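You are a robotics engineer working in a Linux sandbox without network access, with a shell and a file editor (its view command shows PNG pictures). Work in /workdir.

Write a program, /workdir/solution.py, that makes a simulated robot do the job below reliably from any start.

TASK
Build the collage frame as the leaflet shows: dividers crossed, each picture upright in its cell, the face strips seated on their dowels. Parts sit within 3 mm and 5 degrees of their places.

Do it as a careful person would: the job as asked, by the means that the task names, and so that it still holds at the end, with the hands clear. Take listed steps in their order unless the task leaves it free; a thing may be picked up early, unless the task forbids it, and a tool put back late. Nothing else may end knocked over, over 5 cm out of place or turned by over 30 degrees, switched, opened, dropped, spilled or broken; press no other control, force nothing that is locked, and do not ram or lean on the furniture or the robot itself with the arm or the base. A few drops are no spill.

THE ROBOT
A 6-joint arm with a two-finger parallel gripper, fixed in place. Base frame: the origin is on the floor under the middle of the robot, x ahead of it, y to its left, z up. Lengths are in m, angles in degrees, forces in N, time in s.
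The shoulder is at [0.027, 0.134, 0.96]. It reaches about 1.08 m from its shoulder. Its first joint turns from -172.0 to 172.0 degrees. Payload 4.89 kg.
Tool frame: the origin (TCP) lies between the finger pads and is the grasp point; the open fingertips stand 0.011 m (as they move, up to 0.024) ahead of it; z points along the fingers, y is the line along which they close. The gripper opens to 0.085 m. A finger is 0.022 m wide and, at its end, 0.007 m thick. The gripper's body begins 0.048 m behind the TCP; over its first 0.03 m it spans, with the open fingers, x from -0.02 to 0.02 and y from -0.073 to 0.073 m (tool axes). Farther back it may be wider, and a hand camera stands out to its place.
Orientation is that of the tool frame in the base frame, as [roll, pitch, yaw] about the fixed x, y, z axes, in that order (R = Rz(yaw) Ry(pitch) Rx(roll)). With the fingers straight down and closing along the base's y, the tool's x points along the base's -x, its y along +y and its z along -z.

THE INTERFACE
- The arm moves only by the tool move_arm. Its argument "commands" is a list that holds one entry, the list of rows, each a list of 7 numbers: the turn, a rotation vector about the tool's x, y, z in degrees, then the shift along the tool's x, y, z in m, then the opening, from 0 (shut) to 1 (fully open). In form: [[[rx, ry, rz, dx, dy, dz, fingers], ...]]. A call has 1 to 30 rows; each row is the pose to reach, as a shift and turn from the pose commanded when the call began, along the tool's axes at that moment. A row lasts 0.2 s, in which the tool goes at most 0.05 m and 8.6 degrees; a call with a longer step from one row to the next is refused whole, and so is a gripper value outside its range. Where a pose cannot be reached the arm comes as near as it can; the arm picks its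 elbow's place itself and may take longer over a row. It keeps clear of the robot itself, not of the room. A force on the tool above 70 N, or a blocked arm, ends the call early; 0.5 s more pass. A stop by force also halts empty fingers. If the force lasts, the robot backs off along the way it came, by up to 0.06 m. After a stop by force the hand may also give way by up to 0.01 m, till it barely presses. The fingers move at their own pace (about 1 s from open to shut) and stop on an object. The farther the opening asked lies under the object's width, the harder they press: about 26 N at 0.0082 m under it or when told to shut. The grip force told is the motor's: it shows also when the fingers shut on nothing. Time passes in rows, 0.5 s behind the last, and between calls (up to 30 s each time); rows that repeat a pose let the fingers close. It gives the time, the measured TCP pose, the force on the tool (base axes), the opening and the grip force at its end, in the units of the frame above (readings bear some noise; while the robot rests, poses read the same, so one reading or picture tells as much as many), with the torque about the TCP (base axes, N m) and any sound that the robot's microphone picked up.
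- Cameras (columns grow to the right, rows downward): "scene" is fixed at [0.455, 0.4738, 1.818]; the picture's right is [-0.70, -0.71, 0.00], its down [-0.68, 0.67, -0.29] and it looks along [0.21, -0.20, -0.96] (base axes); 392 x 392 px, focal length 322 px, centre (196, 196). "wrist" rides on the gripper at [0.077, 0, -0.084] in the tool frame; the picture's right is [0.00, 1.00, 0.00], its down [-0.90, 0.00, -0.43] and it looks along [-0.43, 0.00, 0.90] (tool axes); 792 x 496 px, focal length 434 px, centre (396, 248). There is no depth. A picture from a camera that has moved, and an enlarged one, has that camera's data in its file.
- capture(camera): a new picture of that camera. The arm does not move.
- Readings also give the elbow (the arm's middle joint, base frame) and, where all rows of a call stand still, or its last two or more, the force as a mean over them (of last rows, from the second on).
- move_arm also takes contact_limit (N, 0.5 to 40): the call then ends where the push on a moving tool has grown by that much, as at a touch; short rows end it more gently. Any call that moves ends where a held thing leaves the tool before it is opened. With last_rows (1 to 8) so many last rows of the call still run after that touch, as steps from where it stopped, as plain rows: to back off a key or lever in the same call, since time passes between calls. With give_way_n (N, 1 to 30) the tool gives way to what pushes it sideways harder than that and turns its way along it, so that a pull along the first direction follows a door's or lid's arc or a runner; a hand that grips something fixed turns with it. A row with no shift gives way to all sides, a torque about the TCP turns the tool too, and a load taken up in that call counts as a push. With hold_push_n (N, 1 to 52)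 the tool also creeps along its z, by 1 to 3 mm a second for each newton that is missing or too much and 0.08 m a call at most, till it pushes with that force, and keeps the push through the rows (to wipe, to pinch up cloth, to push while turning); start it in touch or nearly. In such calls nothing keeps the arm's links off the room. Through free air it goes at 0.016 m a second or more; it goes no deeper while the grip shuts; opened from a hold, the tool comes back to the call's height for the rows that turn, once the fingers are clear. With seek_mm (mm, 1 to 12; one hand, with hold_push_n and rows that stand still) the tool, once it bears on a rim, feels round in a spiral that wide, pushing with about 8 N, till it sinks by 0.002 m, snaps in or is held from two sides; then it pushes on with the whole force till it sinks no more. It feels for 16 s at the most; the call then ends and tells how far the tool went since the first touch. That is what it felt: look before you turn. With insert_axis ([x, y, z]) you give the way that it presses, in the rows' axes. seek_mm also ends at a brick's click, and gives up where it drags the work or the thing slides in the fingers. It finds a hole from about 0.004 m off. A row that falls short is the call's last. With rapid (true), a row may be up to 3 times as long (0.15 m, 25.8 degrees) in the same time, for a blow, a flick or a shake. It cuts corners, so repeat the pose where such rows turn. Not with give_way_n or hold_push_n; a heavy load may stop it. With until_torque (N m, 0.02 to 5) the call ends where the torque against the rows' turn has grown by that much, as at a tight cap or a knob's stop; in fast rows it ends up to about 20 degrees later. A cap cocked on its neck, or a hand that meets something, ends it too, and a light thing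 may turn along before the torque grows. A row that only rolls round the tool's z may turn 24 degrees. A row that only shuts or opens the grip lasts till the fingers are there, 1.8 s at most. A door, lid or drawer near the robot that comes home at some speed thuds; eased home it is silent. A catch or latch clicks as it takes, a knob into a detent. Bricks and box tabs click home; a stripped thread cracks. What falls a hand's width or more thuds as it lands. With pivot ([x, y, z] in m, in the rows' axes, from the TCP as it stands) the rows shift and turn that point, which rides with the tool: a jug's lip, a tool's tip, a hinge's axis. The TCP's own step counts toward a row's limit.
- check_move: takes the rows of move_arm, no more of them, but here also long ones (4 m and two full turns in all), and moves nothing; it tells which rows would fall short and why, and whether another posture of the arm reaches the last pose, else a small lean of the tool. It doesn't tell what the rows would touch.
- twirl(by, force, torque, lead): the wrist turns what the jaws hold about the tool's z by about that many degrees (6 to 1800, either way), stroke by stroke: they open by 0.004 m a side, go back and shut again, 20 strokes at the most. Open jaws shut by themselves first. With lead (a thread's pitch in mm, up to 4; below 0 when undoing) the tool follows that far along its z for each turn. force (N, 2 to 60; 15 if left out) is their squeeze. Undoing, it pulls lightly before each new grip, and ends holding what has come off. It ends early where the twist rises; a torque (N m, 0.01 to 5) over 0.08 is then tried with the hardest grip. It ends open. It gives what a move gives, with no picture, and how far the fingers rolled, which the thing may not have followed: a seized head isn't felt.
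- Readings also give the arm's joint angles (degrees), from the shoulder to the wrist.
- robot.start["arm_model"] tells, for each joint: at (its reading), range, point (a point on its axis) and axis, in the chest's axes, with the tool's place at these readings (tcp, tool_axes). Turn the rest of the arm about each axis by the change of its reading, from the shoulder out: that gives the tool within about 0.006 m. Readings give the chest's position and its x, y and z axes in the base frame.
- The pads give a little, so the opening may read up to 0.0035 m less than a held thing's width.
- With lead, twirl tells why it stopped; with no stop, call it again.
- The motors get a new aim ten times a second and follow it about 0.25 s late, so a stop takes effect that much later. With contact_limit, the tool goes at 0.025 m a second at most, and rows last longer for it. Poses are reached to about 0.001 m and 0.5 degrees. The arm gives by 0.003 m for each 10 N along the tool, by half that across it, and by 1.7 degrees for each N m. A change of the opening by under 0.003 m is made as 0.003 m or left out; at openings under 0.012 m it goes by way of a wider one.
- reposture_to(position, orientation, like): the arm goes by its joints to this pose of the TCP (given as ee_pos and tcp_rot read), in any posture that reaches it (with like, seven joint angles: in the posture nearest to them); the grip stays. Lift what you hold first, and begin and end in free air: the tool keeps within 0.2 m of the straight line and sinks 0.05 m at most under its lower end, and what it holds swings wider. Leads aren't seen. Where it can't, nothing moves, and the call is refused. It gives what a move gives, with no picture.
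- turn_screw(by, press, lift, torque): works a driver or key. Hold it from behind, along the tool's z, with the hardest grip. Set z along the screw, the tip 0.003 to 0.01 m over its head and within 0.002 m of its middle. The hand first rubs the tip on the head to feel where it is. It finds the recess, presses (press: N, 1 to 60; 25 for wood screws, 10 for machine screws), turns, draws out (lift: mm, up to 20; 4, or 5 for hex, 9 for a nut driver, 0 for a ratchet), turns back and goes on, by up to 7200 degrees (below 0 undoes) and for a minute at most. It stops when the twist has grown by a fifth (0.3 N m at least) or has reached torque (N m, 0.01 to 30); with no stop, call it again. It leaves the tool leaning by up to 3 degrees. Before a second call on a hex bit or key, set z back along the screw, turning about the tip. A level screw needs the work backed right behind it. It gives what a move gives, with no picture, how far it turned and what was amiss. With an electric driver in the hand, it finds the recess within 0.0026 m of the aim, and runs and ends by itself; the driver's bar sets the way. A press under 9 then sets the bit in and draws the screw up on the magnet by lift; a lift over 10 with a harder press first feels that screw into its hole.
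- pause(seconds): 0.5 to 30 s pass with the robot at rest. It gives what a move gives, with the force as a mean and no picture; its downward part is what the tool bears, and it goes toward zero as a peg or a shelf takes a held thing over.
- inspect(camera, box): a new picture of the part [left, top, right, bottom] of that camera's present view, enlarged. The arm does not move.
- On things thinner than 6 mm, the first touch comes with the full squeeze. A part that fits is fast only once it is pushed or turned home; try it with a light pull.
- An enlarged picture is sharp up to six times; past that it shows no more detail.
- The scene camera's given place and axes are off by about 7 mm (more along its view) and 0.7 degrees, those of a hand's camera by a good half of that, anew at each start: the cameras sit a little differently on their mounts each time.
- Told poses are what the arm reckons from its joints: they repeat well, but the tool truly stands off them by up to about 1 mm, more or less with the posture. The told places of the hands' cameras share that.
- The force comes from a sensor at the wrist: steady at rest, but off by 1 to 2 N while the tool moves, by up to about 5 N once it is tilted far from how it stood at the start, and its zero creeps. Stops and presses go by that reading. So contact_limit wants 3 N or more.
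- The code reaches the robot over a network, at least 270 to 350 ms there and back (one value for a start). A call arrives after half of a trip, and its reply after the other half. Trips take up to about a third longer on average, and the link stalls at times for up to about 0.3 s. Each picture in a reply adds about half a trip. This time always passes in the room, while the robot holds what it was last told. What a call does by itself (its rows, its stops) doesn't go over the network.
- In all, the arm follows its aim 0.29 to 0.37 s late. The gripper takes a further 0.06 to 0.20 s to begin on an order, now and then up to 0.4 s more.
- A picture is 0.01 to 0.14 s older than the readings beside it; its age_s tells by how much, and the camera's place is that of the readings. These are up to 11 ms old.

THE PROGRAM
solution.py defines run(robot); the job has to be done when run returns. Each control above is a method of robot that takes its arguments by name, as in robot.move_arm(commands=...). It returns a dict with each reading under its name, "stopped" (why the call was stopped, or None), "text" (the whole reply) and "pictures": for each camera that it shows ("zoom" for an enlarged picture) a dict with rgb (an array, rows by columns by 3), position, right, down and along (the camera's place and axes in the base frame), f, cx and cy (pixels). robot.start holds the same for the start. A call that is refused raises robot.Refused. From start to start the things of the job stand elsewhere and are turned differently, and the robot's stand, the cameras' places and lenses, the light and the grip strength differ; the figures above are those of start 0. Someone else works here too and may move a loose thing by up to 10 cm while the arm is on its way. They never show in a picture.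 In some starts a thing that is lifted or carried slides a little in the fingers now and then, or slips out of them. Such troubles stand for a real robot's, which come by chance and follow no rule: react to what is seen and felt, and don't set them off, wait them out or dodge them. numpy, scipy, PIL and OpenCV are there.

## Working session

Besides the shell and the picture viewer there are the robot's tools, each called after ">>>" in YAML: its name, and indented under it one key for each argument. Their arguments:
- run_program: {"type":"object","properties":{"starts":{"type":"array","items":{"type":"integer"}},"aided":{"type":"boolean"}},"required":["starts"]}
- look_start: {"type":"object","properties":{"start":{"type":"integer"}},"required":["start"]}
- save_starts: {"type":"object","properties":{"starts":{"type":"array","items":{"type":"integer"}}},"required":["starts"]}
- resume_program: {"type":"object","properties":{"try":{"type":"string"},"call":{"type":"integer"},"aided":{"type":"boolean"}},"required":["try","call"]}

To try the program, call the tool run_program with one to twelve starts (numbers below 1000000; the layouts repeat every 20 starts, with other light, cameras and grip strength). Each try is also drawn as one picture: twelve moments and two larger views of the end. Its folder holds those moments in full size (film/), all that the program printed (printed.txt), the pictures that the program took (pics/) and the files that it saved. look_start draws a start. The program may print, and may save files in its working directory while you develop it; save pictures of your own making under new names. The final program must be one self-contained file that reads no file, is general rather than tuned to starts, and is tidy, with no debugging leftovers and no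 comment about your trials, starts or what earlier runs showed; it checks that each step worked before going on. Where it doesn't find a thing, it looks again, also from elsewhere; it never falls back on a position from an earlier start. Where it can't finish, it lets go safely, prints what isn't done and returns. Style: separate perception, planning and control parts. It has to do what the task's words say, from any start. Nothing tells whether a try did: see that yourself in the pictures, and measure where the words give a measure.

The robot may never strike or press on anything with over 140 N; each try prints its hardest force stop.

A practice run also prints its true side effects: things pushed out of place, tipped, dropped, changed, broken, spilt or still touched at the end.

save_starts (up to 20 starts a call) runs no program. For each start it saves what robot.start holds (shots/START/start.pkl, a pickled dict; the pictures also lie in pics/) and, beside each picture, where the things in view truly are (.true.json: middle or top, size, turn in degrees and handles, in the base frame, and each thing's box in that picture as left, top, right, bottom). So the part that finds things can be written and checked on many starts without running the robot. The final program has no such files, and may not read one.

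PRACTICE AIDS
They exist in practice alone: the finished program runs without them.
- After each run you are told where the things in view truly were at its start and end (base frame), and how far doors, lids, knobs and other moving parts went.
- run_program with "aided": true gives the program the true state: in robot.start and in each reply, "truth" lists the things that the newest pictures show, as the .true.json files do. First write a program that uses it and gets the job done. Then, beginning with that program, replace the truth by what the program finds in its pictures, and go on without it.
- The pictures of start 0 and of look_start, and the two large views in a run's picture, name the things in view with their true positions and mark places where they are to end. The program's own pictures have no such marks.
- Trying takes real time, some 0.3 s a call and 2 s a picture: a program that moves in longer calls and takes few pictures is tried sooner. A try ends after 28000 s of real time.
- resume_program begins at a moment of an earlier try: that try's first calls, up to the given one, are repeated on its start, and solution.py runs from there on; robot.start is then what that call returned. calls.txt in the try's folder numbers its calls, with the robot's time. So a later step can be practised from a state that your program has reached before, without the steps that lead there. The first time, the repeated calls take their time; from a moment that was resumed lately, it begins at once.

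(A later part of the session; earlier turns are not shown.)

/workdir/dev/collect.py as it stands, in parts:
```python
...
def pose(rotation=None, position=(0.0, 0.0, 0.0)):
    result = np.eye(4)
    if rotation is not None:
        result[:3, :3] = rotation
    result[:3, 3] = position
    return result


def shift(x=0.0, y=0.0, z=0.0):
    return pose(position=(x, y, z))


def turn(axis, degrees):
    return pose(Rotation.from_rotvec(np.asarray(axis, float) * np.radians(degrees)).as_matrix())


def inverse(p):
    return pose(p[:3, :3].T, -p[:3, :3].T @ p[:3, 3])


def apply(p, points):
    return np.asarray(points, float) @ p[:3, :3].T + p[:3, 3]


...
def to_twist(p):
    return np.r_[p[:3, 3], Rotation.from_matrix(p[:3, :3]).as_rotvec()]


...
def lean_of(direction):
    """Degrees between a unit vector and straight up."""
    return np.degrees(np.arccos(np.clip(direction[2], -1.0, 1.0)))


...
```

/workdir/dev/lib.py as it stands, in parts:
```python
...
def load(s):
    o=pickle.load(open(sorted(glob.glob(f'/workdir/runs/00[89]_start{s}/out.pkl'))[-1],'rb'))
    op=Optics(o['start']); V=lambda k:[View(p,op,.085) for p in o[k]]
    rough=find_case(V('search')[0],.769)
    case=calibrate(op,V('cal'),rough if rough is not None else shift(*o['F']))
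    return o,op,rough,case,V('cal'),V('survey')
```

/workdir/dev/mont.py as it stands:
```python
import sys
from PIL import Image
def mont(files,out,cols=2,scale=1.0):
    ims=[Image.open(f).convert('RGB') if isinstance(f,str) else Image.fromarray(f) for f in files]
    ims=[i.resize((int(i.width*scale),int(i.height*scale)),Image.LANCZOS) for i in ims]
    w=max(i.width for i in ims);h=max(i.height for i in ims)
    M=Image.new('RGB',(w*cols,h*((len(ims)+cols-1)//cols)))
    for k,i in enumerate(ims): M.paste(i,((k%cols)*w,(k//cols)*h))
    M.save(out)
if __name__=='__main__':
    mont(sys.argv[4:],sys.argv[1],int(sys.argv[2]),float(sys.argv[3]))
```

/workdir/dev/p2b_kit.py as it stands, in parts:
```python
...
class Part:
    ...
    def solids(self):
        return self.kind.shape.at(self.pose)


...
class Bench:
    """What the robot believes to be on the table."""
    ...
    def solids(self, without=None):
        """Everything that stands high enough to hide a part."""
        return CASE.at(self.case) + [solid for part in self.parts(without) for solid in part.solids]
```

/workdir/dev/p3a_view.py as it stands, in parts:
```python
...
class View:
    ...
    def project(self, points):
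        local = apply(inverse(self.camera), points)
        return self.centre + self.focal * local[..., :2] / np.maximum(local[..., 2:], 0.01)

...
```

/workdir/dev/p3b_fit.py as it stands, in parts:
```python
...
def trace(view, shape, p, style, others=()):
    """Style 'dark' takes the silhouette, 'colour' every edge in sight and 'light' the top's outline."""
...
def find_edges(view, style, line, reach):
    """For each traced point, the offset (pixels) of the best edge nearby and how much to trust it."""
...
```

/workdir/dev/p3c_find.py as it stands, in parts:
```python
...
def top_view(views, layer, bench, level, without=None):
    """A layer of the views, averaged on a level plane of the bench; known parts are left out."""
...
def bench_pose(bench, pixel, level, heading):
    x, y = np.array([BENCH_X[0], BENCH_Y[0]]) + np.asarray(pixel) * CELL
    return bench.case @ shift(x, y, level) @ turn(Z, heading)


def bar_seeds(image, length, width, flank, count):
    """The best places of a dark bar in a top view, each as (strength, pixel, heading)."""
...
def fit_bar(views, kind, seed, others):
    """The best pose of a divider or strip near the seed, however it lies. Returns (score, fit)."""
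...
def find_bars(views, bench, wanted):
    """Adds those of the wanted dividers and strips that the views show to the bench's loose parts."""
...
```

```bash
cd /workdir/dev; cat p3c_find.py p4_kin.py lib.py t_find.py
```

```text
# ======================================================================================
# Perception: finding the loose parts
# ======================================================================================

CELL = 2 * MM
GOOD_FIT = 0.58


def top_view(views, layer, bench, level, without=None):
    """A layer of the views, averaged on a level plane of the bench; known parts are left out."""
    x, y = np.meshgrid(np.arange(*BENCH_X, CELL), np.arange(*BENCH_Y, CELL))
    points = apply(bench.case, np.stack([x, y, np.full_like(x, level)], -1))
    known = [solid for part in bench.parts(without) for solid in part.solids]
    total, weight = np.zeros(x.shape, np.float32), np.zeros(x.shape, np.float32)
    for view in views:
        pixels = view.project(points)
        seen = sample(view.clear * (1 - view.silhouette(known, grow=2)), pixels)
        total += seen * sample(cv2.blur(getattr(view, layer), (2, 2)), pixels)
        weight += seen
    return total / np.maximum(weight, 1.0)


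def bench_pose(bench, pixel, level, heading):
    x, y = np.array([BENCH_X[0], BENCH_Y[0]]) + np.asarray(pixel) * CELL
    return bench.case @ shift(x, y, level) @ turn(Z, heading)


def bar_seeds(image, length, width, flank, count):
    """The best places of a dark bar in a top view, each as (strength, pixel, heading)."""
    side = int(np.hypot(*image.shape))
    long, wide, far = int(length / CELL), max(int(width / CELL), 2), int(flank / CELL)
    found = []
    for heading in np.arange(0, 180, 2.0):
        matrix = cv2.getRotationMatrix2D((image.shape[1] / 2, image.shape[0] / 2), heading, 1.0)
        matrix[:, 2] += (side - np.array(image.shape[::-1])) / 2
        turned = cv2.warpAffine(image, matrix, (side, side))
        inside, beyond = cv2.blur(turned, (long | 1, wide | 1)), cv2.blur(turned, (7, wide | 1))
        score = (inside - 0.4 * (np.roll(inside, far, 0) + np.roll(inside, -far, 0))
                 - 0.1 * (np.roll(beyond, long // 2 + 7, 1) + np.roll(beyond, -long // 2 - 7, 1)))
        for _ in range(count):
            _, strength, _, (column, row) = cv2.minMaxLoc(score)
            if strength < 0.25:
                break
            found.append((strength, cv2.invertAffineTransform(matrix) @ (column, row, 1), heading))
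            score[max(row - far, 0):row + far, max(column - long // 2, 0):column + long // 2] = 0
    seeds = []
    for seed in sorted(found, key=lambda s: -s[0]):
        offsets = [((seed[1] - pixel) @ [1, 1j] * np.exp(-1j * np.radians(heading)), seed[2] - heading)
                   for _, pixel, heading in seeds]
        if not any(abs(o.real) < long / 2 and abs(o.imag) < far and abs(np.sin(np.radians(a))) < 0.4 for o, a in offsets):
            seeds.append(seed)
    return seeds[:count]


def marks_support(views, kind, p, others):
    """Evidence for a bar's way up: light through its notches, or its gilt bead and its dowels in sight."""
    if kind.family == "divider":
        points = np.array([(x + dx * MM, 0, kind.notch_side * z * MM)
                           for x in kind.marks for dx in both(0.8) for z in (2.5, 3.5, 4.5, 5.5)])
    else:
        reach = kind.size[0] / 2 - 0.03
        points = [(x, (BEAD[0] + 0.4) * MM, (BEAD[1] + 0.5) * MM) for x in np.linspace(-reach, reach, 40)]
        points = np.array(points + [(x, DOWEL_Y * MM, z * MM) for x in kind.marks for z in np.linspace(-17, -12, 8)])
    support = 0.0
    for view in views:
        eye, world = apply(inverse(p), view.eye), apply(p, points)
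        seen = view.shows(world) & ~hidden(view.eye, world, others, until=0.98)
        if kind.family == "divider":
            seen &= ~hidden(eye, points, kind.shape.solids, margin=0.6 * MM, until=np.inf)
            support += 1.5 * np.sum(1 - 2 * sample(view.darkness, view.project(world))[seen])
        else:
            seen &= ~hidden(eye, points, kind.shape.solids[:2], margin=0.2 * MM)
            support += np.sum(2.5 * sample(cv2.dilate(view.gold, np.ones((3, 3))), view.project(world))[seen] - 1)
    return support


def fit_bar(views, kind, seed, others):
    """The best pose of a divider or strip near the seed, however it lies. Returns (score, fit)."""
    views = [view for view in views if view.shows(apply(seed, np.outer([-0.3, 0, 0.3], kind.size * X))).any()]
    if kind.family == "divider":
        guesses, slack = [seed @ turn(X, roll) for roll in (0, 90)], leeway(8, 6, 5, 6, 3, 3)
    else:
        guesses = [seed @ turn(Z, way) @ turn(X, roll) for way in (0, 180) for roll in (0, 35, -30, 90, -90, 180)]
        slack = leeway(8, 6, 5, 12, 4, 3)

    def scored(fit, bonus=0.0):
        return fit.support + marks_support(views, kind, fit.pose, others) + bonus, fit

    rough = [scored(fit_shape(views, kind.shape, "dark", guess, slack, (7, 4, 2), others)) for guess in guesses]
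    best = [fit_shape(views, kind.shape, "dark", fit.pose, slack, (5, 2.5, 1.2, 0.6), others)
            for _, fit in sorted(rough, key=lambda r: -r[0])[:3]]
    if kind.family == "divider":
        best += [Fit(fit.pose @ turn(X, 180), fit.matched, fit.expected) for fit in best]
    return max((scored(fit, 4 * fit.pose[2, 2]) for fit in best), key=lambda r: r[0])


def overlap(a, b):
    """Whether two parts are taken to fill the same space."""
    line = np.outer(np.linspace(-0.45, 0.45, 19), a.kind.size * X)
    local = np.abs(apply(inverse(b.pose) @ a.pose, line))
    return np.mean(np.all(local < b.kind.size / 2 + [0, 5 * MM, 8 * MM], 1)) > 0.3


def find_bars(views, bench, wanted):
    """Adds those of the wanted dividers and strips that the views show to the bench's loose parts."""
    wanted = list(wanted)
    searches = {"strip": ((0, -16), 0.016, 0.028, 0.025), "divider": ((-13, -25, 2), 0.004, 0.016, 0.0)}
    for family, (levels, width, flank, mitre) in searches.items():
        kinds = [kind for kind in dict.fromkeys(BARS) if kind.family == family]
        count = sum(kind.family == family for kind in wanted)
        if not count:
            continue
        others, fits = bench.solids(), []
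        for level in levels:
            image = top_view(views, "darkness", bench, level * MM)
            for kind in kinds:
                for _, pixel, heading in bar_seeds(image, kind.size[0] - mitre, width, flank, count + 2):
                    seed = bench_pose(bench, pixel, level * MM, heading)
                    fits.append((*fit_bar(views, kind, seed, others), kind))
        taken = bench.parts()
        for _, fit, kind in sorted(fits, key=lambda f: -f[0]):
            part = Part(kind, fit.pose)
            if fit.quality < GOOD_FIT or fit.matched < 40 or any(overlap(part, other) for other in taken):
                continue
            taken.append(part)
            if kind in wanted:
                wanted.remove(kind)
                bench.loose.append(part)


def skyline_contrast(views, p, skyline):
    """How much paler the face of a block at p is above this skyline than below it, in the best view."""
    x = np.linspace(-24, 24, 25)
    y = np.interp(x, *np.transpose(skyline))
    gap_y = 3.2 * np.hypot(1, np.gradient(y, x))
    points = apply(p, np.array([np.column_stack([x, y + s * gap_y, np.full_like(x, 9)]) for s in both(1)]) * MM)
    best = 0.0
    for view in views:
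        seen = view.shows(points).all(0)
        if seen.sum() > 14 and unit(view.eye - p[:3, 3]) @ p[:3, 2] > 0.3:
            below, above = sample(view.colour, view.project(points)).min(-1)[:, seen]
            best = max(best, np.mean(np.clip((above - below) / (above + 20), -0.2, 0.35)))
    return best


def block_hue(views, p):
    """The hue (degrees) and brightness of a block's most colourful patches, or None if it has none."""
    grid = np.array(list(itertools.product(np.linspace(-0.9, 0.9, 11), repeat=3)))
    points = apply(p, grid / np.abs(grid).max(1, keepdims=True).clip(0.1) * 0.92 * BLOCK.size / 2)
    colours = np.vstack([sample(view.colour, view.project(points))[view.shows(points)] for view in views])
    hue, saturation, value = cv2.cvtColor(colours[None].astype(np.float32) / 255, cv2.COLOR_RGB2HSV)[0].T
    strong = (saturation > 0.22) & (value > 0.08)
    if strong.sum() < 0.25 * len(hue) or strong.sum() < 50:
        return None
    strong &= saturation >= np.median(saturation[strong])
    middle = np.angle(np.mean(np.exp(1j * np.radians(hue[strong]))), deg=True)
    return middle + np.median((hue[strong] - middle + 180) % 360 - 180), np.percentile(value[strong], 60)


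def read_block(views, p):
    """Tells which picture a block at p is and turns the pose to fit it. Returns (part, doubt) or None."""
    colour = block_hue(views, p)
    if colour is None:
        return None
    turns = [p @ flip for flip in (np.eye(4), turn(Z, 180), turn(X, 180), turn(Y, 180))]
    readings = []
    for picture in PICTURES:
        doubt = abs((colour[0] - picture.hue + 180) % 360 - 180) / 12
        if picture.name in ("orange", "brown"):
            doubt += ramp(colour[1], 0.35, 0.6) if picture.name == "brown" else ramp(colour[1], 0.6, 0.35)
        if doubt < 3:
            contrasts = [skyline_contrast(views, q, picture.skyline) for q in turns]
            facing = [max(unit(view.eye - q[:3, 3]) @ q[:3, 2] for view in views) for q in turns]
            way = np.argmax(contrasts) if max(contrasts) > 0.07 else np.argmin(facing)
            readings.append((Part(BLOCK, turns[way], picture), doubt - 5 * max(contrasts)))
    return min(readings, key=lambda r: r[1], default=None)


def fit_block(views, seed, others):
    """The best pose of a block near the seed, lying flat or else standing on a side."""
    views = sorted(views, key=lambda view: -view.shows(apply(seed, BLOCK.shape.corners)).sum()
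                   + np.linalg.norm(view.eye - seed[:3, 3]))[:4]
    slack, best = leeway(7, 7, 4, 8, 8, 15), None
    for stances in ([np.eye(4)], [shift(z=0.013) @ turn(X, 90), shift(z=0.019) @ turn(Y, 90)]):
        rough = [fit_shape(views, BLOCK.shape, "colour", seed @ turn(Z, heading) @ stance, slack, (9, 6, 3), others)
                 for stance in stances for heading in range(0, 180, 20)]
        fits = [fit_shape(views, BLOCK.shape, "colour", fit.pose, slack, (5, 2.5, 1.2, 0.6), others)
                for fit in sorted(rough, key=lambda f: -f.support)[:3]]
        best = max(fits + [best] * (best is not None), key=lambda f: f.support)
        if best.quality > GOOD_FIT + 0.08:
            break
    return best


def find_blocks(views, bench, wanted):
    """Adds those of the wanted picture blocks that the views show to the bench's loose parts."""
    if not wanted:
        return
    others, readings = bench.solids(), []
    image = cv2.GaussianBlur(top_view(views, "vivid", bench, MAT + 12 * MM), (0, 0), 0.013 / CELL)
    for _ in range(len(wanted) + 6):
        _, strength, _, pixel = cv2.minMaxLoc(image)
        if strength < 0.22:
            break
        cv2.circle(image, pixel, int(0.04 / CELL), 0.0, -1)
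        seed = bench_pose(bench, pixel, MAT + 9 * MM, 0)
        on_case = np.all(np.abs(apply(inverse(bench.case), seed[:3, 3])[:2]) < (0.115, 0.135))
        fit = max((fit_block(views, raised(seed, rise * MM), others) for rise in ((7, 21) if on_case else (0,))),
                  key=lambda f: f.support)
        reading = read_block(views, fit.pose) if fit.quality > GOOD_FIT - 0.08 and fit.matched > 40 else None
        if reading:
            readings.append((reading[1] - 4 * fit.quality, reading[0]))
    wanted = list(wanted)
    for doubt, part in sorted(readings, key=lambda r: r[0]):
        if doubt < -1.5 and part.picture in wanted and not any(overlap(part, other) for other in bench.parts()):
            wanted.remove(part.picture)
            bench.loose.append(part)


class Kinematics:
    """Closed-form kinematics of the arm, with its lengths taken from the robot's own model."""

    def __init__(self, start):
        model = start["arm_model"]
        real = [0, 1, 3, 4, 5, 6]
        points = np.array(model["point"])[real] + start["chest position"]
        axes = np.array(model["axis"])[real]
        tcp = np.array(model["tcp"]) + start["chest position"]
        side = unit(axes[1])
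        in_plane = points - np.outer((points - points[0]) @ side, side)
        self.base = points[0]
        self.offset = (points[5] - points[0]) @ side
        self.upper = np.linalg.norm(in_plane[2] - in_plane[1])
        self.fore = np.linalg.norm(in_plane[3] - in_plane[2])
        self.link = (points[5] - points[4]) @ -axes[4]
        self.hand = (tcp - points[4]) @ axes[5]
        self.limits = np.array(model["range"])[real] + [4.0, -4.0]
        self.limits[2, 0] = 14.0

    def joints(self, tool):
        """Joint angles (degrees) of the elbow-up posture, or None out of reach."""
        x, z = tool[:3, 0], tool[:3, 2]
        wrist = tool[:3, 3] - self.hand * z - self.base
        radius = np.hypot(wrist[0], wrist[1])
        if radius < self.offset + 0.12:
            return None
        pan = np.arctan2(wrist[1], wrist[0]) - np.arcsin(self.offset / radius)
        out, side = np.array([np.cos(pan), np.sin(pan), 0.0]), np.array([-np.sin(pan), np.cos(pan), 0.0])
        if abs(z @ side) > 0.93:
            return None
        link = unit(np.cross(z, side))
        reach, height = (wrist - self.link * link) @ out, (wrist - self.link * link)[2]
        cosine = (reach ** 2 + height ** 2 - self.upper ** 2 - self.fore ** 2) / (2 * self.upper * self.fore)
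        if abs(cosine) > 1.0:
            return None
        elbow = np.arccos(cosine)
        lift = np.arctan2(reach, height) - np.arctan2(self.fore * np.sin(elbow), self.upper + self.fore * cosine)
        bend = lift + elbow + np.arctan2(link[2], link @ out)
        roll = np.arctan2(-x @ np.cross(z, link), -x @ link)
        angles = np.degrees([pan, lift, elbow, bend, np.arccos(z @ side), roll])
        inside = np.all(angles >= self.limits[:, 0]) and np.all(angles <= self.limits[:, 1])
        return angles if inside else None

    def forward(self, angles):
        """The tool's pose, and the middles of the arm's bulky joints near the hand."""
        pan, lift, elbow, bend, swing, roll = np.radians(angles)
        out, side = np.array([np.cos(pan), np.sin(pan), 0.0]), np.array([-np.sin(pan), np.cos(pan), 0.0])
        forearm_end = (self.base + self.upper * (np.sin(lift) * out + np.cos(lift) * Z)
                       + self.fore * (np.sin(lift + elbow) * out + np.cos(lift + elbow) * Z))
        rise = bend - lift - elbow
        link = np.cos(rise) * out + np.sin(rise) * Z
        z = np.cos(swing) * side + np.sin(swing) * np.cross(side, link)
        x = -np.cos(roll) * link - np.sin(roll) * np.cross(z, link)
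        corner = forearm_end + self.offset * side
        wrist = corner + self.link * link
        tool = pose(np.column_stack([x, np.cross(z, x), z]), wrist + self.hand * z)
        return tool, np.array([forearm_end, corner, wrist, wrist + 0.07 * z])


import glob,pickle,sys,os,time
for f in sorted(glob.glob('/workdir/dev/p[0-9]*.py')): exec(compile(open(f).read(),f,'exec'))
sys.path.insert(0,'/workdir/dev')
from mont import mont
np.set_printoptions(precision=4,suppress=True,linewidth=160)
def load(s):
    o=pickle.load(open(sorted(glob.glob(f'/workdir/runs/00[89]_start{s}/out.pkl'))[-1],'rb'))
    op=Optics(o['start']); V=lambda k:[View(p,op,.085) for p in o[k]]
    rough=find_case(V('search')[0],.769)
    case=calibrate(op,V('cal'),rough if rough is not None else shift(*o['F']))
    return o,op,rough,case,V('cal'),V('survey')
exec(open('/workdir/dev/lib.py').read())
def truths(o):
    T={}
    for t in o['start']['truth']+o['truth']:
        if any(k in t['name'] for k in ('divider','strip','picture block')) and not any(t['name']==u['name'] and np.linalg.norm(np.subtract(t['centre'],u['centre']))<.01 for u in T.values()): T[len(T)]=t
    return list(T.values())
def one(s):
    t0=time.time();o,op,rough,case,cal,sv=load(s); b=Bench(case); out=[]
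    find_bars(sv,b,BARS); t1=time.time(); find_blocks(sv,b,PICTURES); t2=time.time()
    T=truths(o); errs=[]
    B=[t for t in o['start']['truth'] if t['name']=='picture block']
    for p in b.loose:
        c=apply(p.pose,[0,0,-.0045 if p.kind.family=='strip' else 0])
        t=min(T,key=lambda t:np.linalg.norm(c-t['centre'])); e=(c-t['centre'])*1e3
        per=180 if p.kind.family=='divider' else 360
        dy=(heading_of(p.pose[:3,0])-t['yaw']+per/2)%per-per/2; dt=lean_of(p.pose[:3,2])-t['tilt']
        bad=np.abs(e).max()>3 or abs(dy)>2.5 or abs(dt)>5 or (p.kind.family!='block' and t['name']!=p.name)
        if p.picture and len(B)==9 and (t not in B or B.index(t)!=PICTURES.index(p.picture)): bad=True
        errs.append(np.linalg.norm(e))
        if bad: out.append(f"   {p.name} {t['name']} {t['centre']} tilt{t['tilt']} e{e.round(1)} dyaw {dy:.1f} dtilt {dt:.1f}")
    for t in T:
        if not any(np.linalg.norm(p.pose[:3,3]-t['centre'])<.012 for p in b.loose): out.append(f"   MISSED {t['name']} {t['centre']} {t['tilt']}")
    return '\n'.join([f"{s} n={len(b.loose)} rough={rough is not None} med {np.median(errs):.1f} t {t1-t0:.0f} {t2-t1:.0f}"]+out)
if __name__=='__main__':
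    from multiprocessing import Pool
    cv2.setNumThreads(1)
    for r in Pool(2).imap(one,map(int,sys.argv[1:])): print(r,flush=True)
```

```bash
cd /workdir/dev; cat collect.py | sed -n 60,200p; cat mont.py tmp_arm.py; ls ../shots/0 ../shots/0/pics ../runs/008_start0 ../runs/008_start0/pics | head -70
```

```text
    return np.linalg.norm(twist[:3]), np.degrees(np.linalg.norm(twist[3:]))


def blend(a, b, share):
    return a @ from_twist(to_twist(inverse(a) @ b) * share)


def raised(p, height):
    return shift(z=height) @ p


def heading_of(direction):
    return np.degrees(np.arctan2(direction[1], direction[0]))


def lean_of(direction):
    """Degrees between a unit vector and straight up."""
    return np.degrees(np.arccos(np.clip(direction[2], -1.0, 1.0)))


# Fingers down and closing along y; the hand camera is then on the -x side and looks along +x.
DOWN = np.diag([-1.0, 1.0, -1.0, 1.0])


def hand_turn(heading=0.0, pitch=0.0, roll=0.0):
    """Orientation of the tool; a positive pitch swings the fingers along the heading."""
    return turn(Z, heading) @ turn(Y, -pitch) @ turn(X, roll) @ DOWN


class Kinematics:
    """Closed-form kinematics of the arm, with its lengths taken from the robot's own model."""

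    def __init__(self, start):
        model = start["arm_model"]
        real = [0, 1, 3, 4, 5, 6]
        points = np.array(model["point"])[real] + start["chest position"]
        axes = np.array(model["axis"])[real]
        tcp = np.array(model["tcp"]) + start["chest position"]
        side = unit(axes[1])
        in_plane = points - np.outer((points - points[0]) @ side, side)
        self.base = points[0]
        self.offset = (points[5] - points[0]) @ side
        self.upper = np.linalg.norm(in_plane[2] - in_plane[1])
        self.fore = np.linalg.norm(in_plane[3] - in_plane[2])
        self.link = (points[5] - points[4]) @ -axes[4]
        self.hand = (tcp - points[4]) @ axes[5]
        self.limits = np.array(model["range"])[real] + [4.0, -4.0]
        self.limits[2, 0] = 14.0

    def joints(self, tool):
        """Joint angles (degrees) of the elbow-up posture, or None out of reach."""
        x, z = tool[:3, 0], tool[:3, 2]
        wrist = tool[:3, 3] - self.hand * z - self.base
        radius = np.hypot(wrist[0], wrist[1])
        if radius < self.offset + 0.12:
            return None
        pan = np.arctan2(wrist[1], wrist[0]) - np.arcsin(self.offset / radius)
        out, side = np.array([np.cos(pan), np.sin(pan), 0.0]), np.array([-np.sin(pan), np.cos(pan), 0.0])
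        if abs(z @ side) > 0.93:
            return None
        link = unit(np.cross(z, side))
        reach, height = (wrist - self.link * link) @ out, (wrist - self.link * link)[2]
        cosine = (reach ** 2 + height ** 2 - self.upper ** 2 - self.fore ** 2) / (2 * self.upper * self.fore)
        if abs(cosine) > 1.0:
            return None
        elbow = np.arccos(cosine)
        lift = np.arctan2(reach, height) - np.arctan2(self.fore * np.sin(elbow), self.upper + self.fore * cosine)
        bend = lift + elbow + np.arctan2(link[2], link @ out)
        roll = np.arctan2(-x @ np.cross(z, link), -x @ link)
        angles = np.degrees([pan, lift, elbow, bend, np.arccos(z @ side), roll])
        inside = np.all(angles >= self.limits[:, 0]) and np.all(angles <= self.limits[:, 1])
        return angles if inside else None

    def forward(self, angles):
        """The tool's pose, and the middles of the arm's bulky joints near the hand."""
        pan, lift, elbow, bend, swing, roll = np.radians(angles)
        out, side = np.array([np.cos(pan), np.sin(pan), 0.0]), np.array([-np.sin(pan), np.cos(pan), 0.0])
        forearm_end = (self.base + self.upper * (np.sin(lift) * out + np.cos(lift) * Z)
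                       + self.fore * (np.sin(lift + elbow) * out + np.cos(lift + elbow) * Z))
        rise = bend - lift - elbow
        link = np.cos(rise) * out + np.sin(rise) * Z
        z = np.cos(swing) * side + np.sin(swing) * np.cross(side, link)
        x = -np.cos(roll) * link - np.sin(roll) * np.cross(z, link)
        corner = forearm_end + self.offset * side
        wrist = corner + self.link * link
        tool = pose(np.column_stack([x, np.cross(z, x), z]), wrist + self.hand * z)
        return tool, np.array([forearm_end, corner, wrist, wrist + 0.07 * z])


import pickle
def reading_pose(r): return pose(Rotation.from_euler("xyz", r["tcp_rot"], degrees=True).as_matrix(), r["ee_pos"])
class Arm:
    def __init__(s,robot):
        s.robot=robot; s.kin=Kinematics(robot.start); s.aim=reading_pose(robot.start); s.tool=s.aim; s.g=1.0
    def send(s,poses,**kw):
        for i in range(0,len(poses),30):
            ch=poses[i:i+30]; rows=[]
            for p in ch:
                t=to_twist(inverse(s.aim)@p); rows.append([*map(float,np.degrees(t[3:])),*map(float,t[:3]),s.g])
            r=s.robot.move_arm(commands=[rows],**kw); s.tool=reading_pose(r); s.aim=ch[-1]
            d,a=gap(s.aim,s.tool)
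            if d>.003 or a>1: s.aim=s.tool; print('off',d,a,r['stopped'])
        return r
    def go(s,T):
        q0,q1=s.kin.joints(s.aim),s.kin.joints(T)
        n=int(max(2,gap(s.aim,T)[0]/.04+1,np.abs(q1-q0).sum()/7+1)); P=[]
        for k in range(1,n+1):
            p=s.kin.forward(q0+(q1-q0)*k/n)[0]; c=p.copy(); c[:3,3]=s.aim[:3,3]+(T[:3,3]-s.aim[:3,3])*k/n
            P.append(c)
        return s.send(P+[T])
    def grip(s,g): s.g=g; return s.send([s.aim]*7)
CAM=np.array([.077,0,-.084]);AX=unit(np.array([-.43,0,.903]))
def view_pose(C,dist,h,tilt,roll=0):
    T=hand_turn(h,tilt-25.5,roll); T[:3,3]=np.array(C)-T[:3,:3]@(CAM+AX*dist); return T
def run(robot):
    a=Arm(robot); out={'start':robot.start,'search':[],'cal':[],'survey':[],'truth':[]}
    s=[t for t in robot.start['truth'] if t['name']=='long face strip' and t['yaw']==0 and t['tilt']==0]
    s=min(s,key=lambda t:t['centre'][1])
    F=np.array([s['centre'][0],s['centre'][1]-.188,.769]); out['F']=F
    def shot(k,C,dist,h,tilt,roll=0):
        for dt in range(0,40,3):
            T=view_pose(C,dist,h,tilt+dt,roll)
            if a.kin.joints(T) is not None: break
        else: print('no',k,C); return
        a.go(T); r=robot.capture(camera='wrist'); out[k].append(r['pictures']['wrist']); out['truth']+=r.get('truth',[])
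    shot('search',[.76,.17,.769],.5,0,15)
    shot('cal',F+[.02,0,0],.27,0,3)
    shot('cal',F,.24,90,22)
    shot('cal',F,.25,160,5)
    shot('cal',F,.22,0,38)
    shot('cal',F,.25,-100,15)
    for dx,ys in ((-.14,(-.36,-.12,.14,.40)),(.07,(.42,.2,-.2,-.38))):
        for dy in ys: shot('survey',F+[dx,dy,-.02],.36,0,12)
    pickle.dump(out,open('out.pkl','wb'))
import sys
from PIL import Image
def mont(files,out,cols=2,scale=1.0):
    ims=[Image.open(f).convert('RGB') if isinstance(f,str) else Image.fromarray(f) for f in files]
    ims=[i.resize((int(i.width*scale),int(i.height*scale)),Image.LANCZOS) for i in ims]
    w=max(i.width for i in ims);h=max(i.height for i in ims)
    M=Image.new('RGB',(w*cols,h*((len(ims)+cols-1)//cols)))
    for k,i in enumerate(ims): M.paste(i,((k%cols)*w,(k//cols)*h))
    M.save(out)
if __name__=='__main__':
    mont(sys.argv[4:],sys.argv[1],int(sys.argv[2]),float(sys.argv[3]))
import pickle
def reading_pose(r): return pose(Rotation.from_euler("xyz", r["tcp_rot"], degrees=True).as_matrix(), r["ee_pos"])
class Arm:
    def __init__(s,robot):
        s.robot=robot; s.kin=Kinematics(robot.start); s.aim=reading_pose(robot.start); s.tool=s.aim; s.g=1.0
    def send(s,poses,**kw):
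        for i in range(0,len(poses),30):
            ch=poses[i:i+30]; rows=[]
            for p in ch:
                t=to_twist(inverse(s.aim)@p); rows.append([*map(float,np.degrees(t[3:])),*map(float,t[:3]),s.g])
            r=s.robot.move_arm(commands=[rows],**kw); s.tool=reading_pose(r); s.aim=ch[-1]
            d,a=gap(s.aim,s.tool)
            if d>.003 or a>1: s.aim=s.tool; print('off',d,a,r['stopped'])
        return r
    def go(s,T):
        q0,q1=s.kin.joints(s.aim),s.kin.joints(T)
        n=int(max(2,gap(s.aim,T)[0]/.04+1,np.abs(q1-q0).sum()/7+1)); P=[]
        for k in range(1,n+1):
            p=s.kin.forward(q0+(q1-q0)*k/n)[0]; c=p.copy(); c[:3,3]=s.aim[:3,3]+(T[:3,3]-s.aim[:3,3])*k/n
            P.append(c)
        return s.send(P+[T])
    def grip(s,g): s.g=g; return s.send([s.aim]*7)
CAM=np.array([.077,0,-.084]);AX=unit(np.array([-.43,0,.903]))
def view_pose(C,dist,h,tilt,roll=0):
    T=hand_turn(h,tilt-25.5,roll); T[:3,3]=np.array(C)-T[:3,:3]@(CAM+AX*dist); return T
../runs/008_start0:
calls.txt
film
film.png
out.pkl
pics
printed.txt
solution.py

../runs/008_start0/pics:
000_scene.json
000_scene.png
000_wrist.json
000_wrist.png
003_wrist.json
003_wrist.png
005_wrist.json
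005_wrist.png
008_wrist.json
008_wrist.png
011_wrist.json
011_wrist.png
014_wrist.json
014_wrist.png
017_wrist.json
017_wrist.png
021_wrist.json
021_wrist.png
024_wrist.json
024_wrist.png
026_wrist.json
026_wrist.png
029_wrist.json
029_wrist.png
031_wrist.json
031_wrist.png
034_wrist.json
034_wrist.png
037_wrist.json
037_wrist.png
039_wrist.json
039_wrist.png

../shots/0:
pics
start.pkl

../shots/0/pics:
000_scene.json
000_scene.png
000_scene.true.json
000_wrist.json
000_wrist.png
000_wrist.true.json
```

View /workdir/start0/pics/000_scene.png

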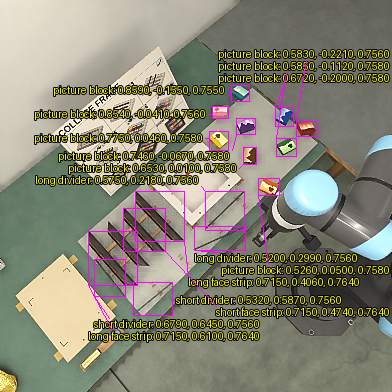

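View /workdir/start0/pics/000_wrist.png

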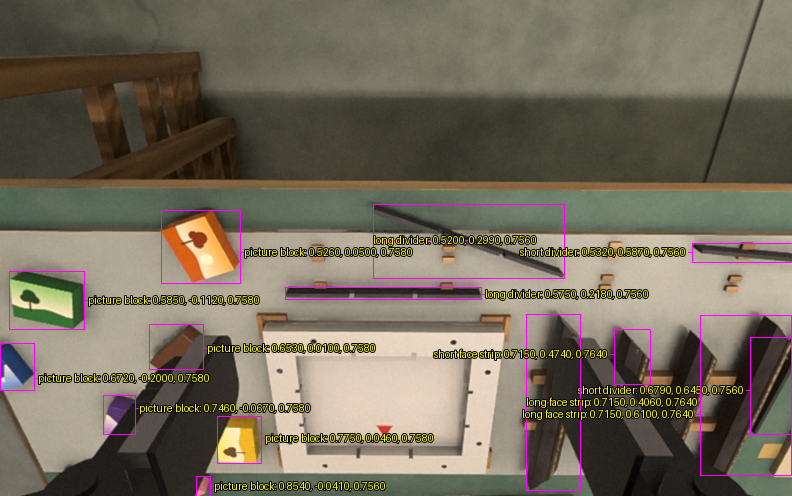

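```bash
cd /workdir; cat > /tmp/a.py <<'E'
exec(open('/workdir/dev/lib.py').read())
o,op,rough,case,cal,sv=load(3)
mont([v.rgb for v in sv],'v/a.png',2,0.9)
b=Bench(case)
ims=[(np.clip(top_view(sv,'darkness',b,l*MM),0,1)*255).astype(np.uint8).T[::-1,::-1] for l in (-13,0)]
ims+=[(np.clip(top_view(sv,'vivid',b,-8*MM),0,1)*255).astype(np.uint8).T[::-1,::-1]]
mont(ims,'v/b.png',1,1.6)
E
python3 /tmp/a.py
```

```text
(no output)
```

View /workdir/v/a.png

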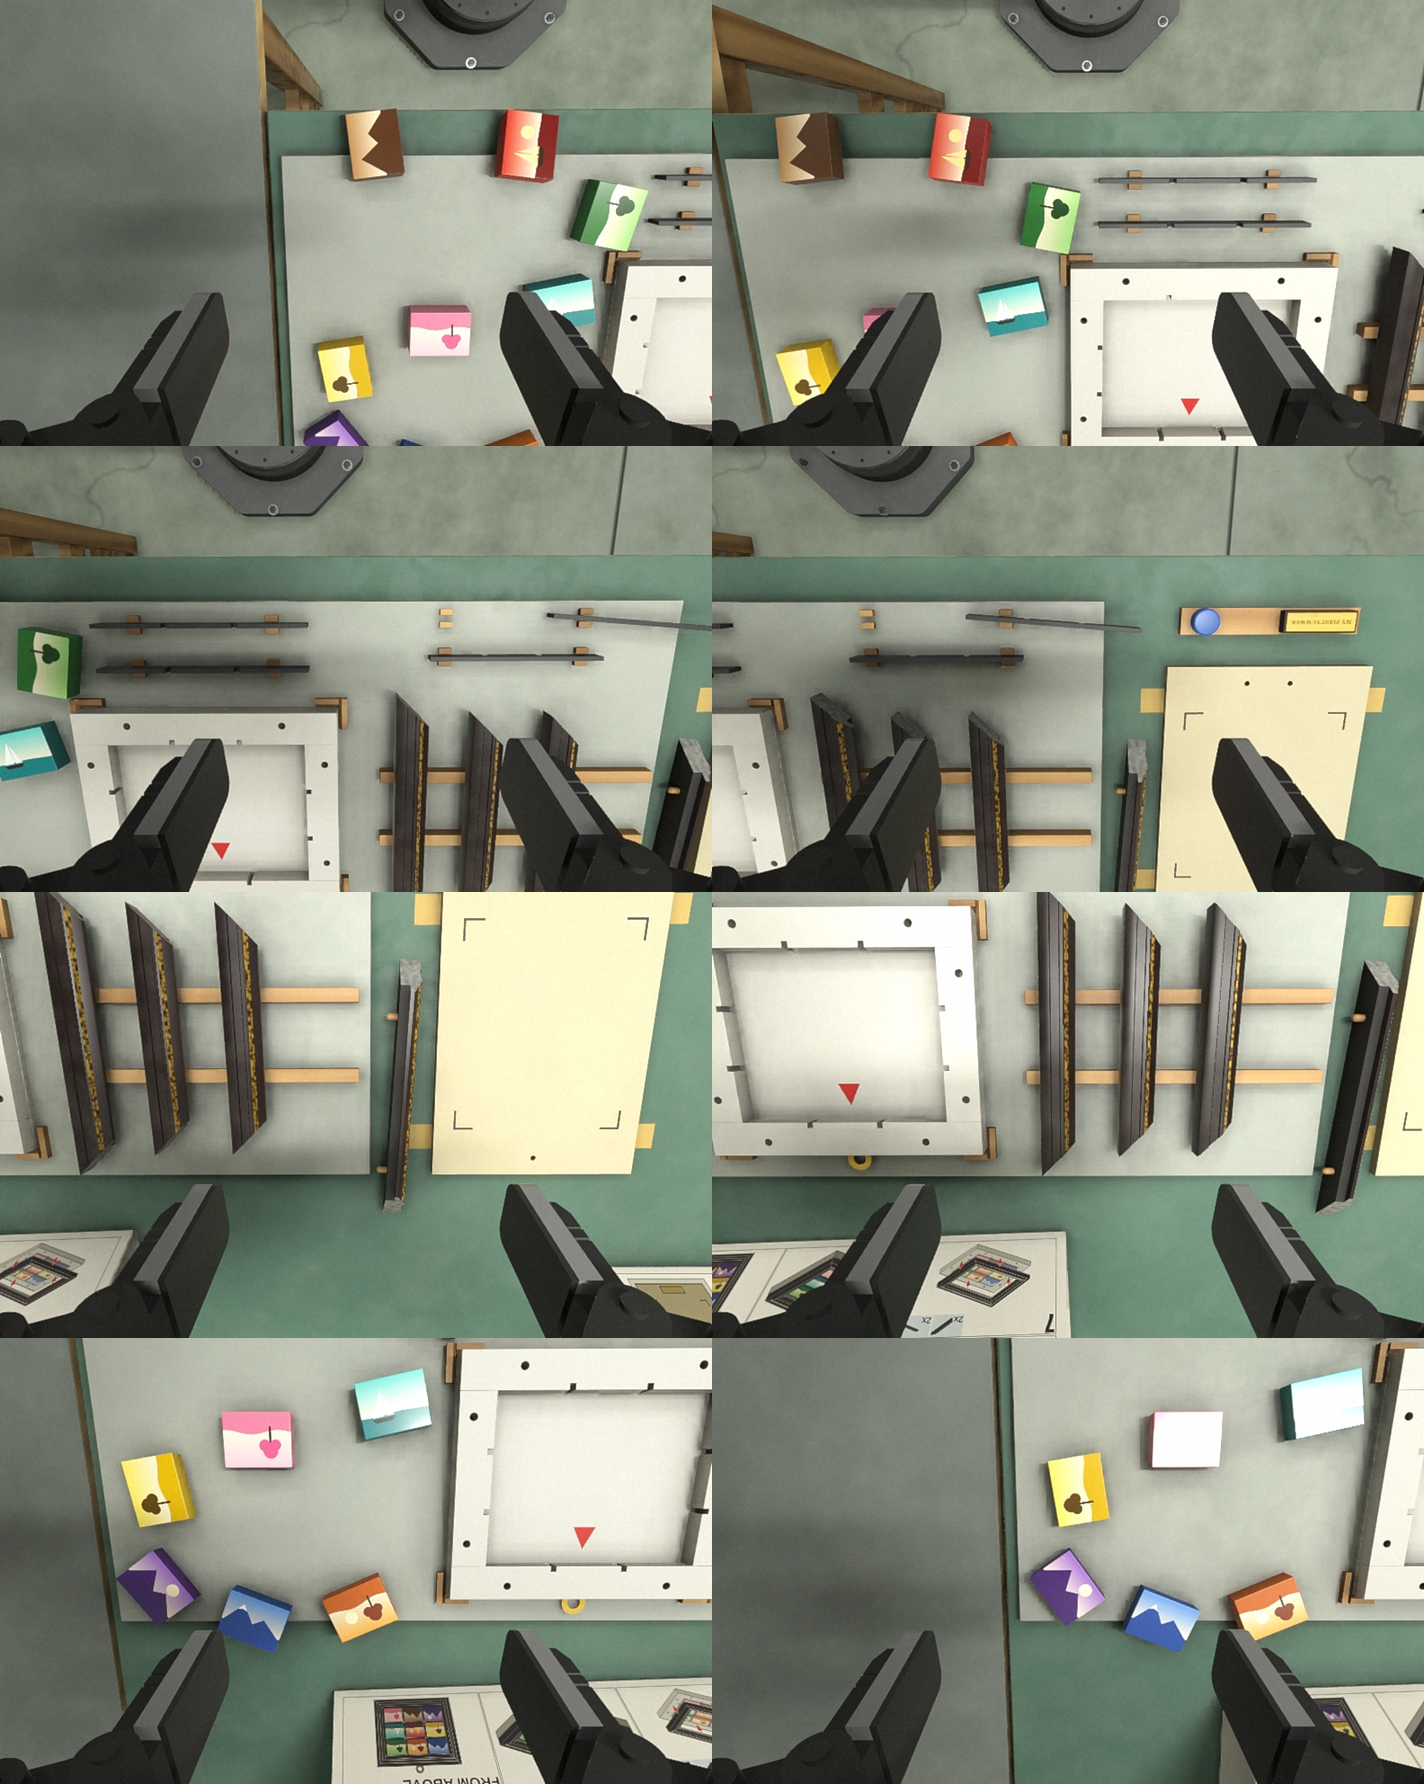

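View /workdir/v/b.png

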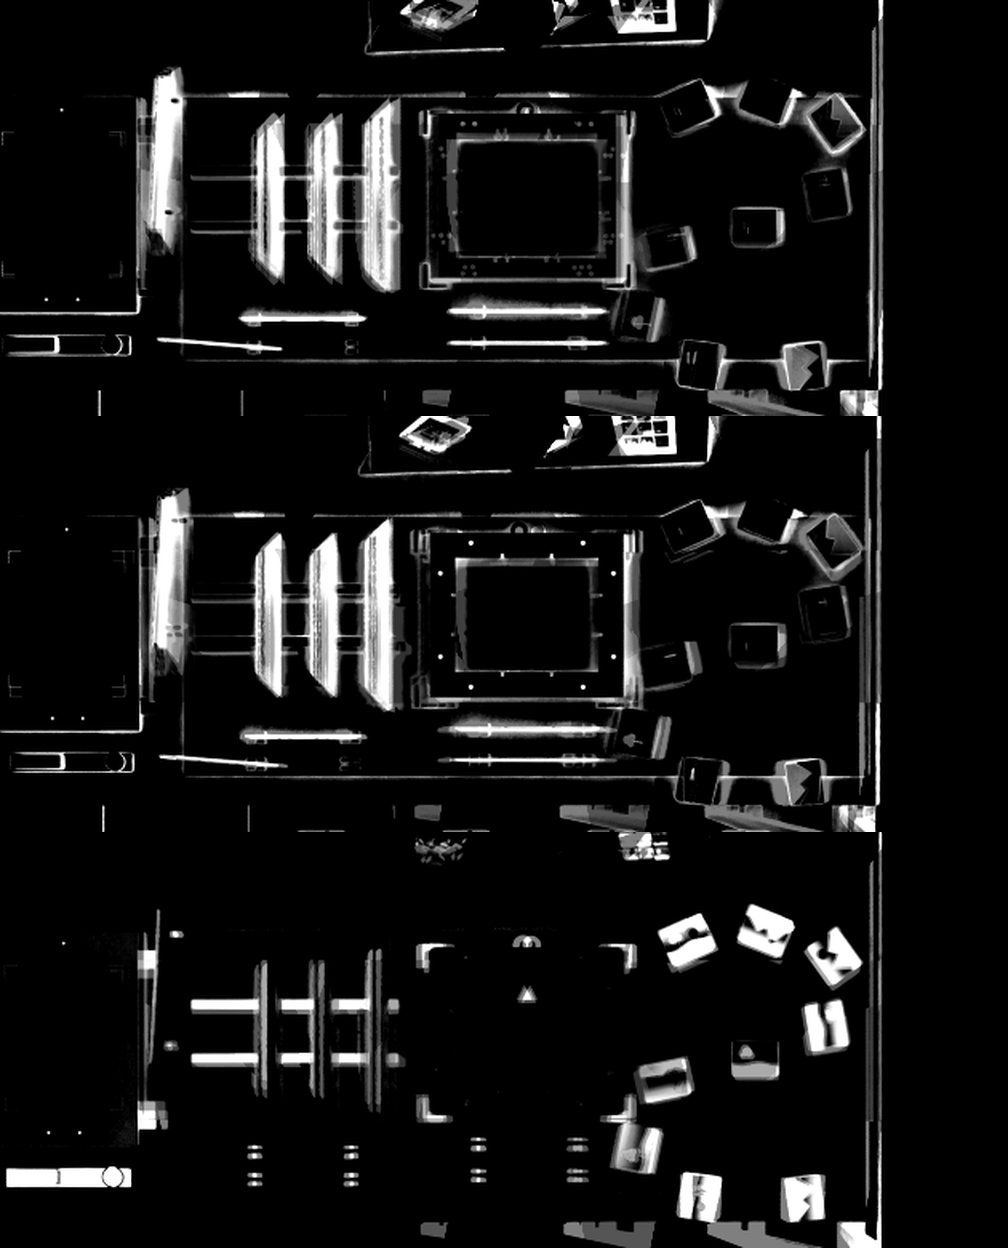

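```bash
cd /workdir; cat >> dev/lib.py <<'E'
def draw(view,items,zoom=3,box=None,pad=25):
    """items: (shape,pose,style[,others]) -> enlarged crop with traced points (green matched / red not)"""
    P=np.vstack([view.project(apply(i[1],i[0].corners)) for i in items])
    l,t=np.maximum(P.min(0)-pad,0).astype(int); r,b=np.minimum(P.max(0)+pad,view.rgb.shape[1::-1]).astype(int)
    if box is not None: l,t,r,b=box
    if r-l<10 or b-t<10: return None
    im=cv2.resize(np.ascontiguousarray(view.rgb[t:b,l:r]),None,fx=zoom,fy=zoom,interpolation=cv2.INTER_CUBIC)
    for it in items:
        line=trace(view,it[0],it[1],it[2],it[3] if len(it)>3 else ())
        if not len(line.local): continue
        off,w=find_edges(view,it[2],line,2)
        for p,o_,w_ in zip(line.pixels,off,w):
            c=(0,255,0) if w_>.5 and abs(o_)<1.2 else (255,0,0) if w_<=.5 else (255,0,255)
            cv2.circle(im,tuple((((p-[l,t])+.5)*zoom*8-4).astype(int)),8,c,-1,shift=3)
    return im
E
cat > /tmp/a.py <<'E'
exec(open('/workdir/dev/lib.py').read())
o,op,rough,case,cal,sv=load(3)
b=Bench(case); others=b.solids()
ims=[]
for x in (-140,-180):
    seed=case@shift(x*MM,0,-13*MM)@turn(Z,90)
    sc,fit=fit_bar(sv,LONG_DIVIDER,seed,others)
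    print(sc,fit.quality,fit.matched,to_twist(inverse(seed)@fit.pose))
    ims+=[draw(v,[(LONG_DIVIDER.shape,fit.pose,'dark',others)],4,pad=12) for v in sv[1:3]]
mont([i for i in ims if i is not None],'v/a.png',1,1)
E
python3 /tmp/a.py;  OMP_NUM_THREADS=1 python3 dev/t_find.py 3
```

```text
330.1380053770928 0.9740380308818698 335.0690826233632 [-0.0001 -0.     -0.0004 -0.008   0.0002 -0.0006]
413.8674145398928 0.9369590022986 439.4337720780434 [-0.0002  0.0001 -0.0003  0.0088  0.     -0.0012]
3 n=15 rough=True med 2.0 t 12 6
   short face strip short face strip [0.615, 0.324, 0.764] tilt0 e[-0.4 67.2 -1.2] dyaw -0.0 dtilt 0.1
   long face strip long face strip [0.669, 0.522, 0.755] tilt90 e[-3.  -2.7  1. ] dyaw -0.2 dtilt -5.9
   long divider long face strip [0.669, 0.522, 0.755] tilt90 e[-18.9  35.2 -15. ] dyaw 3.0 dtilt -71.9
   short divider long divider [0.435, 0.068, 0.756] tilt0 e[-2.3 -8.  16.3] dyaw 0.1 dtilt 1.2
   green picture picture block [0.468, -0.07, 0.758] tilt0 e[-1.  -4.8  3.1] dyaw 179.8 dtilt 26.9
   MISSED long divider [0.475, 0.068, 0.756] 0
   MISSED short divider [0.465, 0.348, 0.756] 0
   MISSED picture block [0.553, -0.105, 0.758] 0
   MISSED picture block [0.58, -0.217, 0.758] 0
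```

View /workdir/v/a.png

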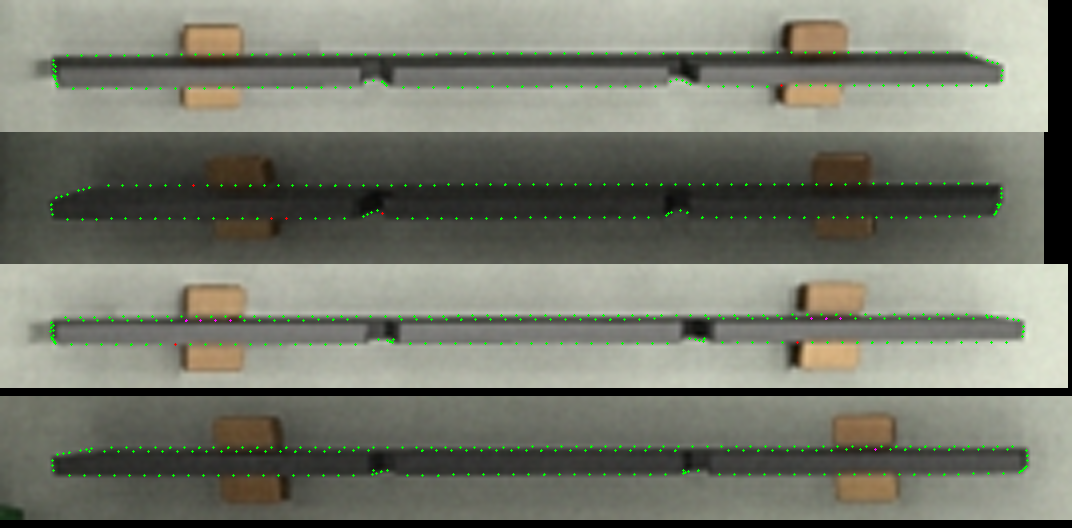

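```bash
cd /workdir; cat > /tmp/a.py <<'E'
exec(open('/workdir/dev/lib.py').read())
o,op,rough,case,cal,sv=load(3)
b=Bench(case)
find_bars(sv,b,[LONG_STRIP,SHORT_STRIP]*2); others=b.solids()
ims=[]
for level in (-13,-25,2):
    image = top_view(sv, "darkness", b, level * MM); ims.append((image*255).astype(np.uint8).T[::-1,::-1])
    for kind in (LONG_DIVIDER,SHORT_DIVIDER):
        for st, pixel, heading in bar_seeds(image, kind.size[0], .004, .016, 6):
            seed = bench_pose(b, pixel, level * MM, heading)
            sc,fit=fit_bar(sv, kind, seed, others)
            print(level,kind.name,round(st,2),((inverse(case)@seed)[:3,3]*1e3).round(),heading,'->',round(sc),round(fit.quality,2),((inverse(case)@fit.pose)[:3,3]*1e3).round(),round(lean_of(fit.pose[:3,2])))
mont(ims,'v/b.png',1,1.2)
E
python3 /tmp/a.py
```

```text
-13 long divider 0.87 [-139.    1.  -13.] 90.0 -> 330 0.97 [-140.   -0.  -13.] 0
-13 long divider 0.76 [-149.  269.  -13.] 90.0 -> 87 0.64 [-150.  262.  -13.] 0
-13 long divider 0.75 [  1. 201. -13.] 0.0 -> 39 0.68 [  1. 195. -11.] 1
-13 long divider 0.75 [-179.   -1.  -13.] 90.0 -> 414 0.94 [-180.   -0.  -13.] 0
-13 long divider 0.67 [ -12. -123.  -13.] 178.0 -> 192 0.65 [  -9. -123.   -8.] 6
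-13 long divider 0.58 [-181.  380.  -13.] 86.0 -> 249 0.74 [-182.  380.  -14.] 0
-13 short divider 0.92 [-149.  281.  -13.] 90.0 -> 195 0.88 [-150.  280.  -13.] 0
-13 short divider 0.8 [-139.   17.  -13.] 90.0 -> 186 0.86 [-140.   18.  -11.] 2
-13 short divider 0.72 [-181.  384.  -13.] 86.0 -> 352 0.91 [-181.  385.  -14.] 1
-13 short divider 0.7 [ -9. 201. -13.] 0.0 -> 20 0.62 [-12. 196.  -8.] 90
-13 short divider 0.68 [-179.  -17.  -13.] 90.0 -> 327 0.9 [-180.  -18.  -13.] 1
-13 short divider 0.65 [  25. -123.  -13.] 0.0 -> 130 0.65 [  25. -123.   -8.] 6
-25 long divider 0.88 [-137.    1.  -25.] 90.0 -> 330 0.97 [-140.   -0.  -13.] 0
-25 long divider 0.79 [-147.  277.  -25.] 90.0 -> 88 0.64 [-147.  273.  -28.] 1
-25 long divider 0.76 [-179.   -1.  -25.] 90.0 -> 413 0.94 [-180.   -0.  -13.] 0
-25 long divider 0.67 [-141. -443.  -25.] 0.0 -> 227 0.72 [-135. -444.  -24.] 6
-25 long divider 0.66 [ 149. -443.  -25.] 0.0 -> 213 0.73 [ 139. -444.  -24.] 4
-25 long divider 0.61 [ 33. 489. -25.] 0.0 -> 425 0.83 [ 35. 490. -28.] 18
-25 short divider 0.91 [-147.  283.  -25.] 90.0 -> 197 0.88 [-150.  280.  -13.] 0
-25 short divider 0.81 [-137.   15.  -25.] 90.0 -> 183 0.85 [-139.   18.  -16.] 2
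-25 short divider 0.73 [-181.  386.  -25.] 86.0 -> 350 0.91 [-181.  386.  -15.] 2
-25 short divider 0.71 [-161. -443.  -25.] 2.0 -> 153 0.72 [-162. -444.  -24.] 174
-25 short divider 0.68 [-179.  -15.  -25.] 90.0 -> 318 0.9 [-180.  -18.  -17.] 2
-25 short divider 0.65 [ 171. -443.  -25.] 0.0 -> 126 0.72 [ 169. -444.  -24.] 4
2 long divider 0.84 [-143.   -5.    2.] 90.0 -> 302 0.93 [-140.   -0.  -11.] 1
2 long divider 0.7 [-151.  269.    2.] 90.0 -> 58 0.59 [-153.  263.    0.] 1
2 long divider 0.68 [-181.    5.    2.] 90.0 -> 380 0.85 [-181.    2.   -3.] 5
2 long divider 0.63 [   3. -125.    2.] 0.0 -> 200 0.66 [   7. -123.   -8.] 6
2 long divider 0.56 [-183.  374.    2.] 86.0 -> 235 0.73 [-182.  378.   -9.] 1
2 long divider 0.53 [-141. -439.    2.] 0.0 -> 101 0.6 [-143. -440.   -3.] 8
2 short divider 0.85 [-151.  281.    2.] 90.0 -> 112 0.71 [-153.  282.    1.] 1
2 short divider 0.79 [-143.  -23.    2.] 90.0 -> 180 0.81 [-144.  -20.    5.] 2
2 short divider 0.68 [-183.  382.    2.] 86.0 -> 349 0.91 [-181.  385.  -12.] 0
2 short divider 0.65 [-181.  -11.    2.] 90.0 -> 335 0.88 [-182.   -7.    4.] 1
2 short divider 0.63 [-143.   53.    2.] 90.0 -> 68 0.61 [-144.   49.    4.] 2
2 short divider 0.61 [-159. -439.    2.] 0.0 -> 191 0.92 [-160. -438.    5.] 8
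```

```bash
cd /workdir; python3 - <<'E'
import json,glob,collections
names=collections.Counter()
for s in range(20):
    T=[]
    for c in ('scene','wrist'):
        j=json.load(open(f'shots/{s}/pics/000_{c}.true.json'))
        T+= j if isinstance(j,list) else j.get('things',j)
    for t in T: names[t['name']]+=1
print(names); print(T[0])
E
python3 dev/mont.py v/a.png 4 1 $(for s in 0 1 2 3 4 5 6 7 10 12 15 18; do echo runs/008_start$s/pics/000_scene.png; done | sed -e 's#runs/008_start\(1[0-9]\)#shots/\1#')
```

```text
Counter({'picture block': 358, 'long divider': 80, 'short divider': 80, 'long face strip': 80, 'short face strip': 42})
{'name': 'long divider', 'centre': [0.542, 0.075, 0.756], 'size': [0.189, 0.004, 0.014], 'yaw': 94.0, 'tilt': 0, 'foot_top_z': [0.749, 0.763], 'box': [192, 182, 252, 216]}
```

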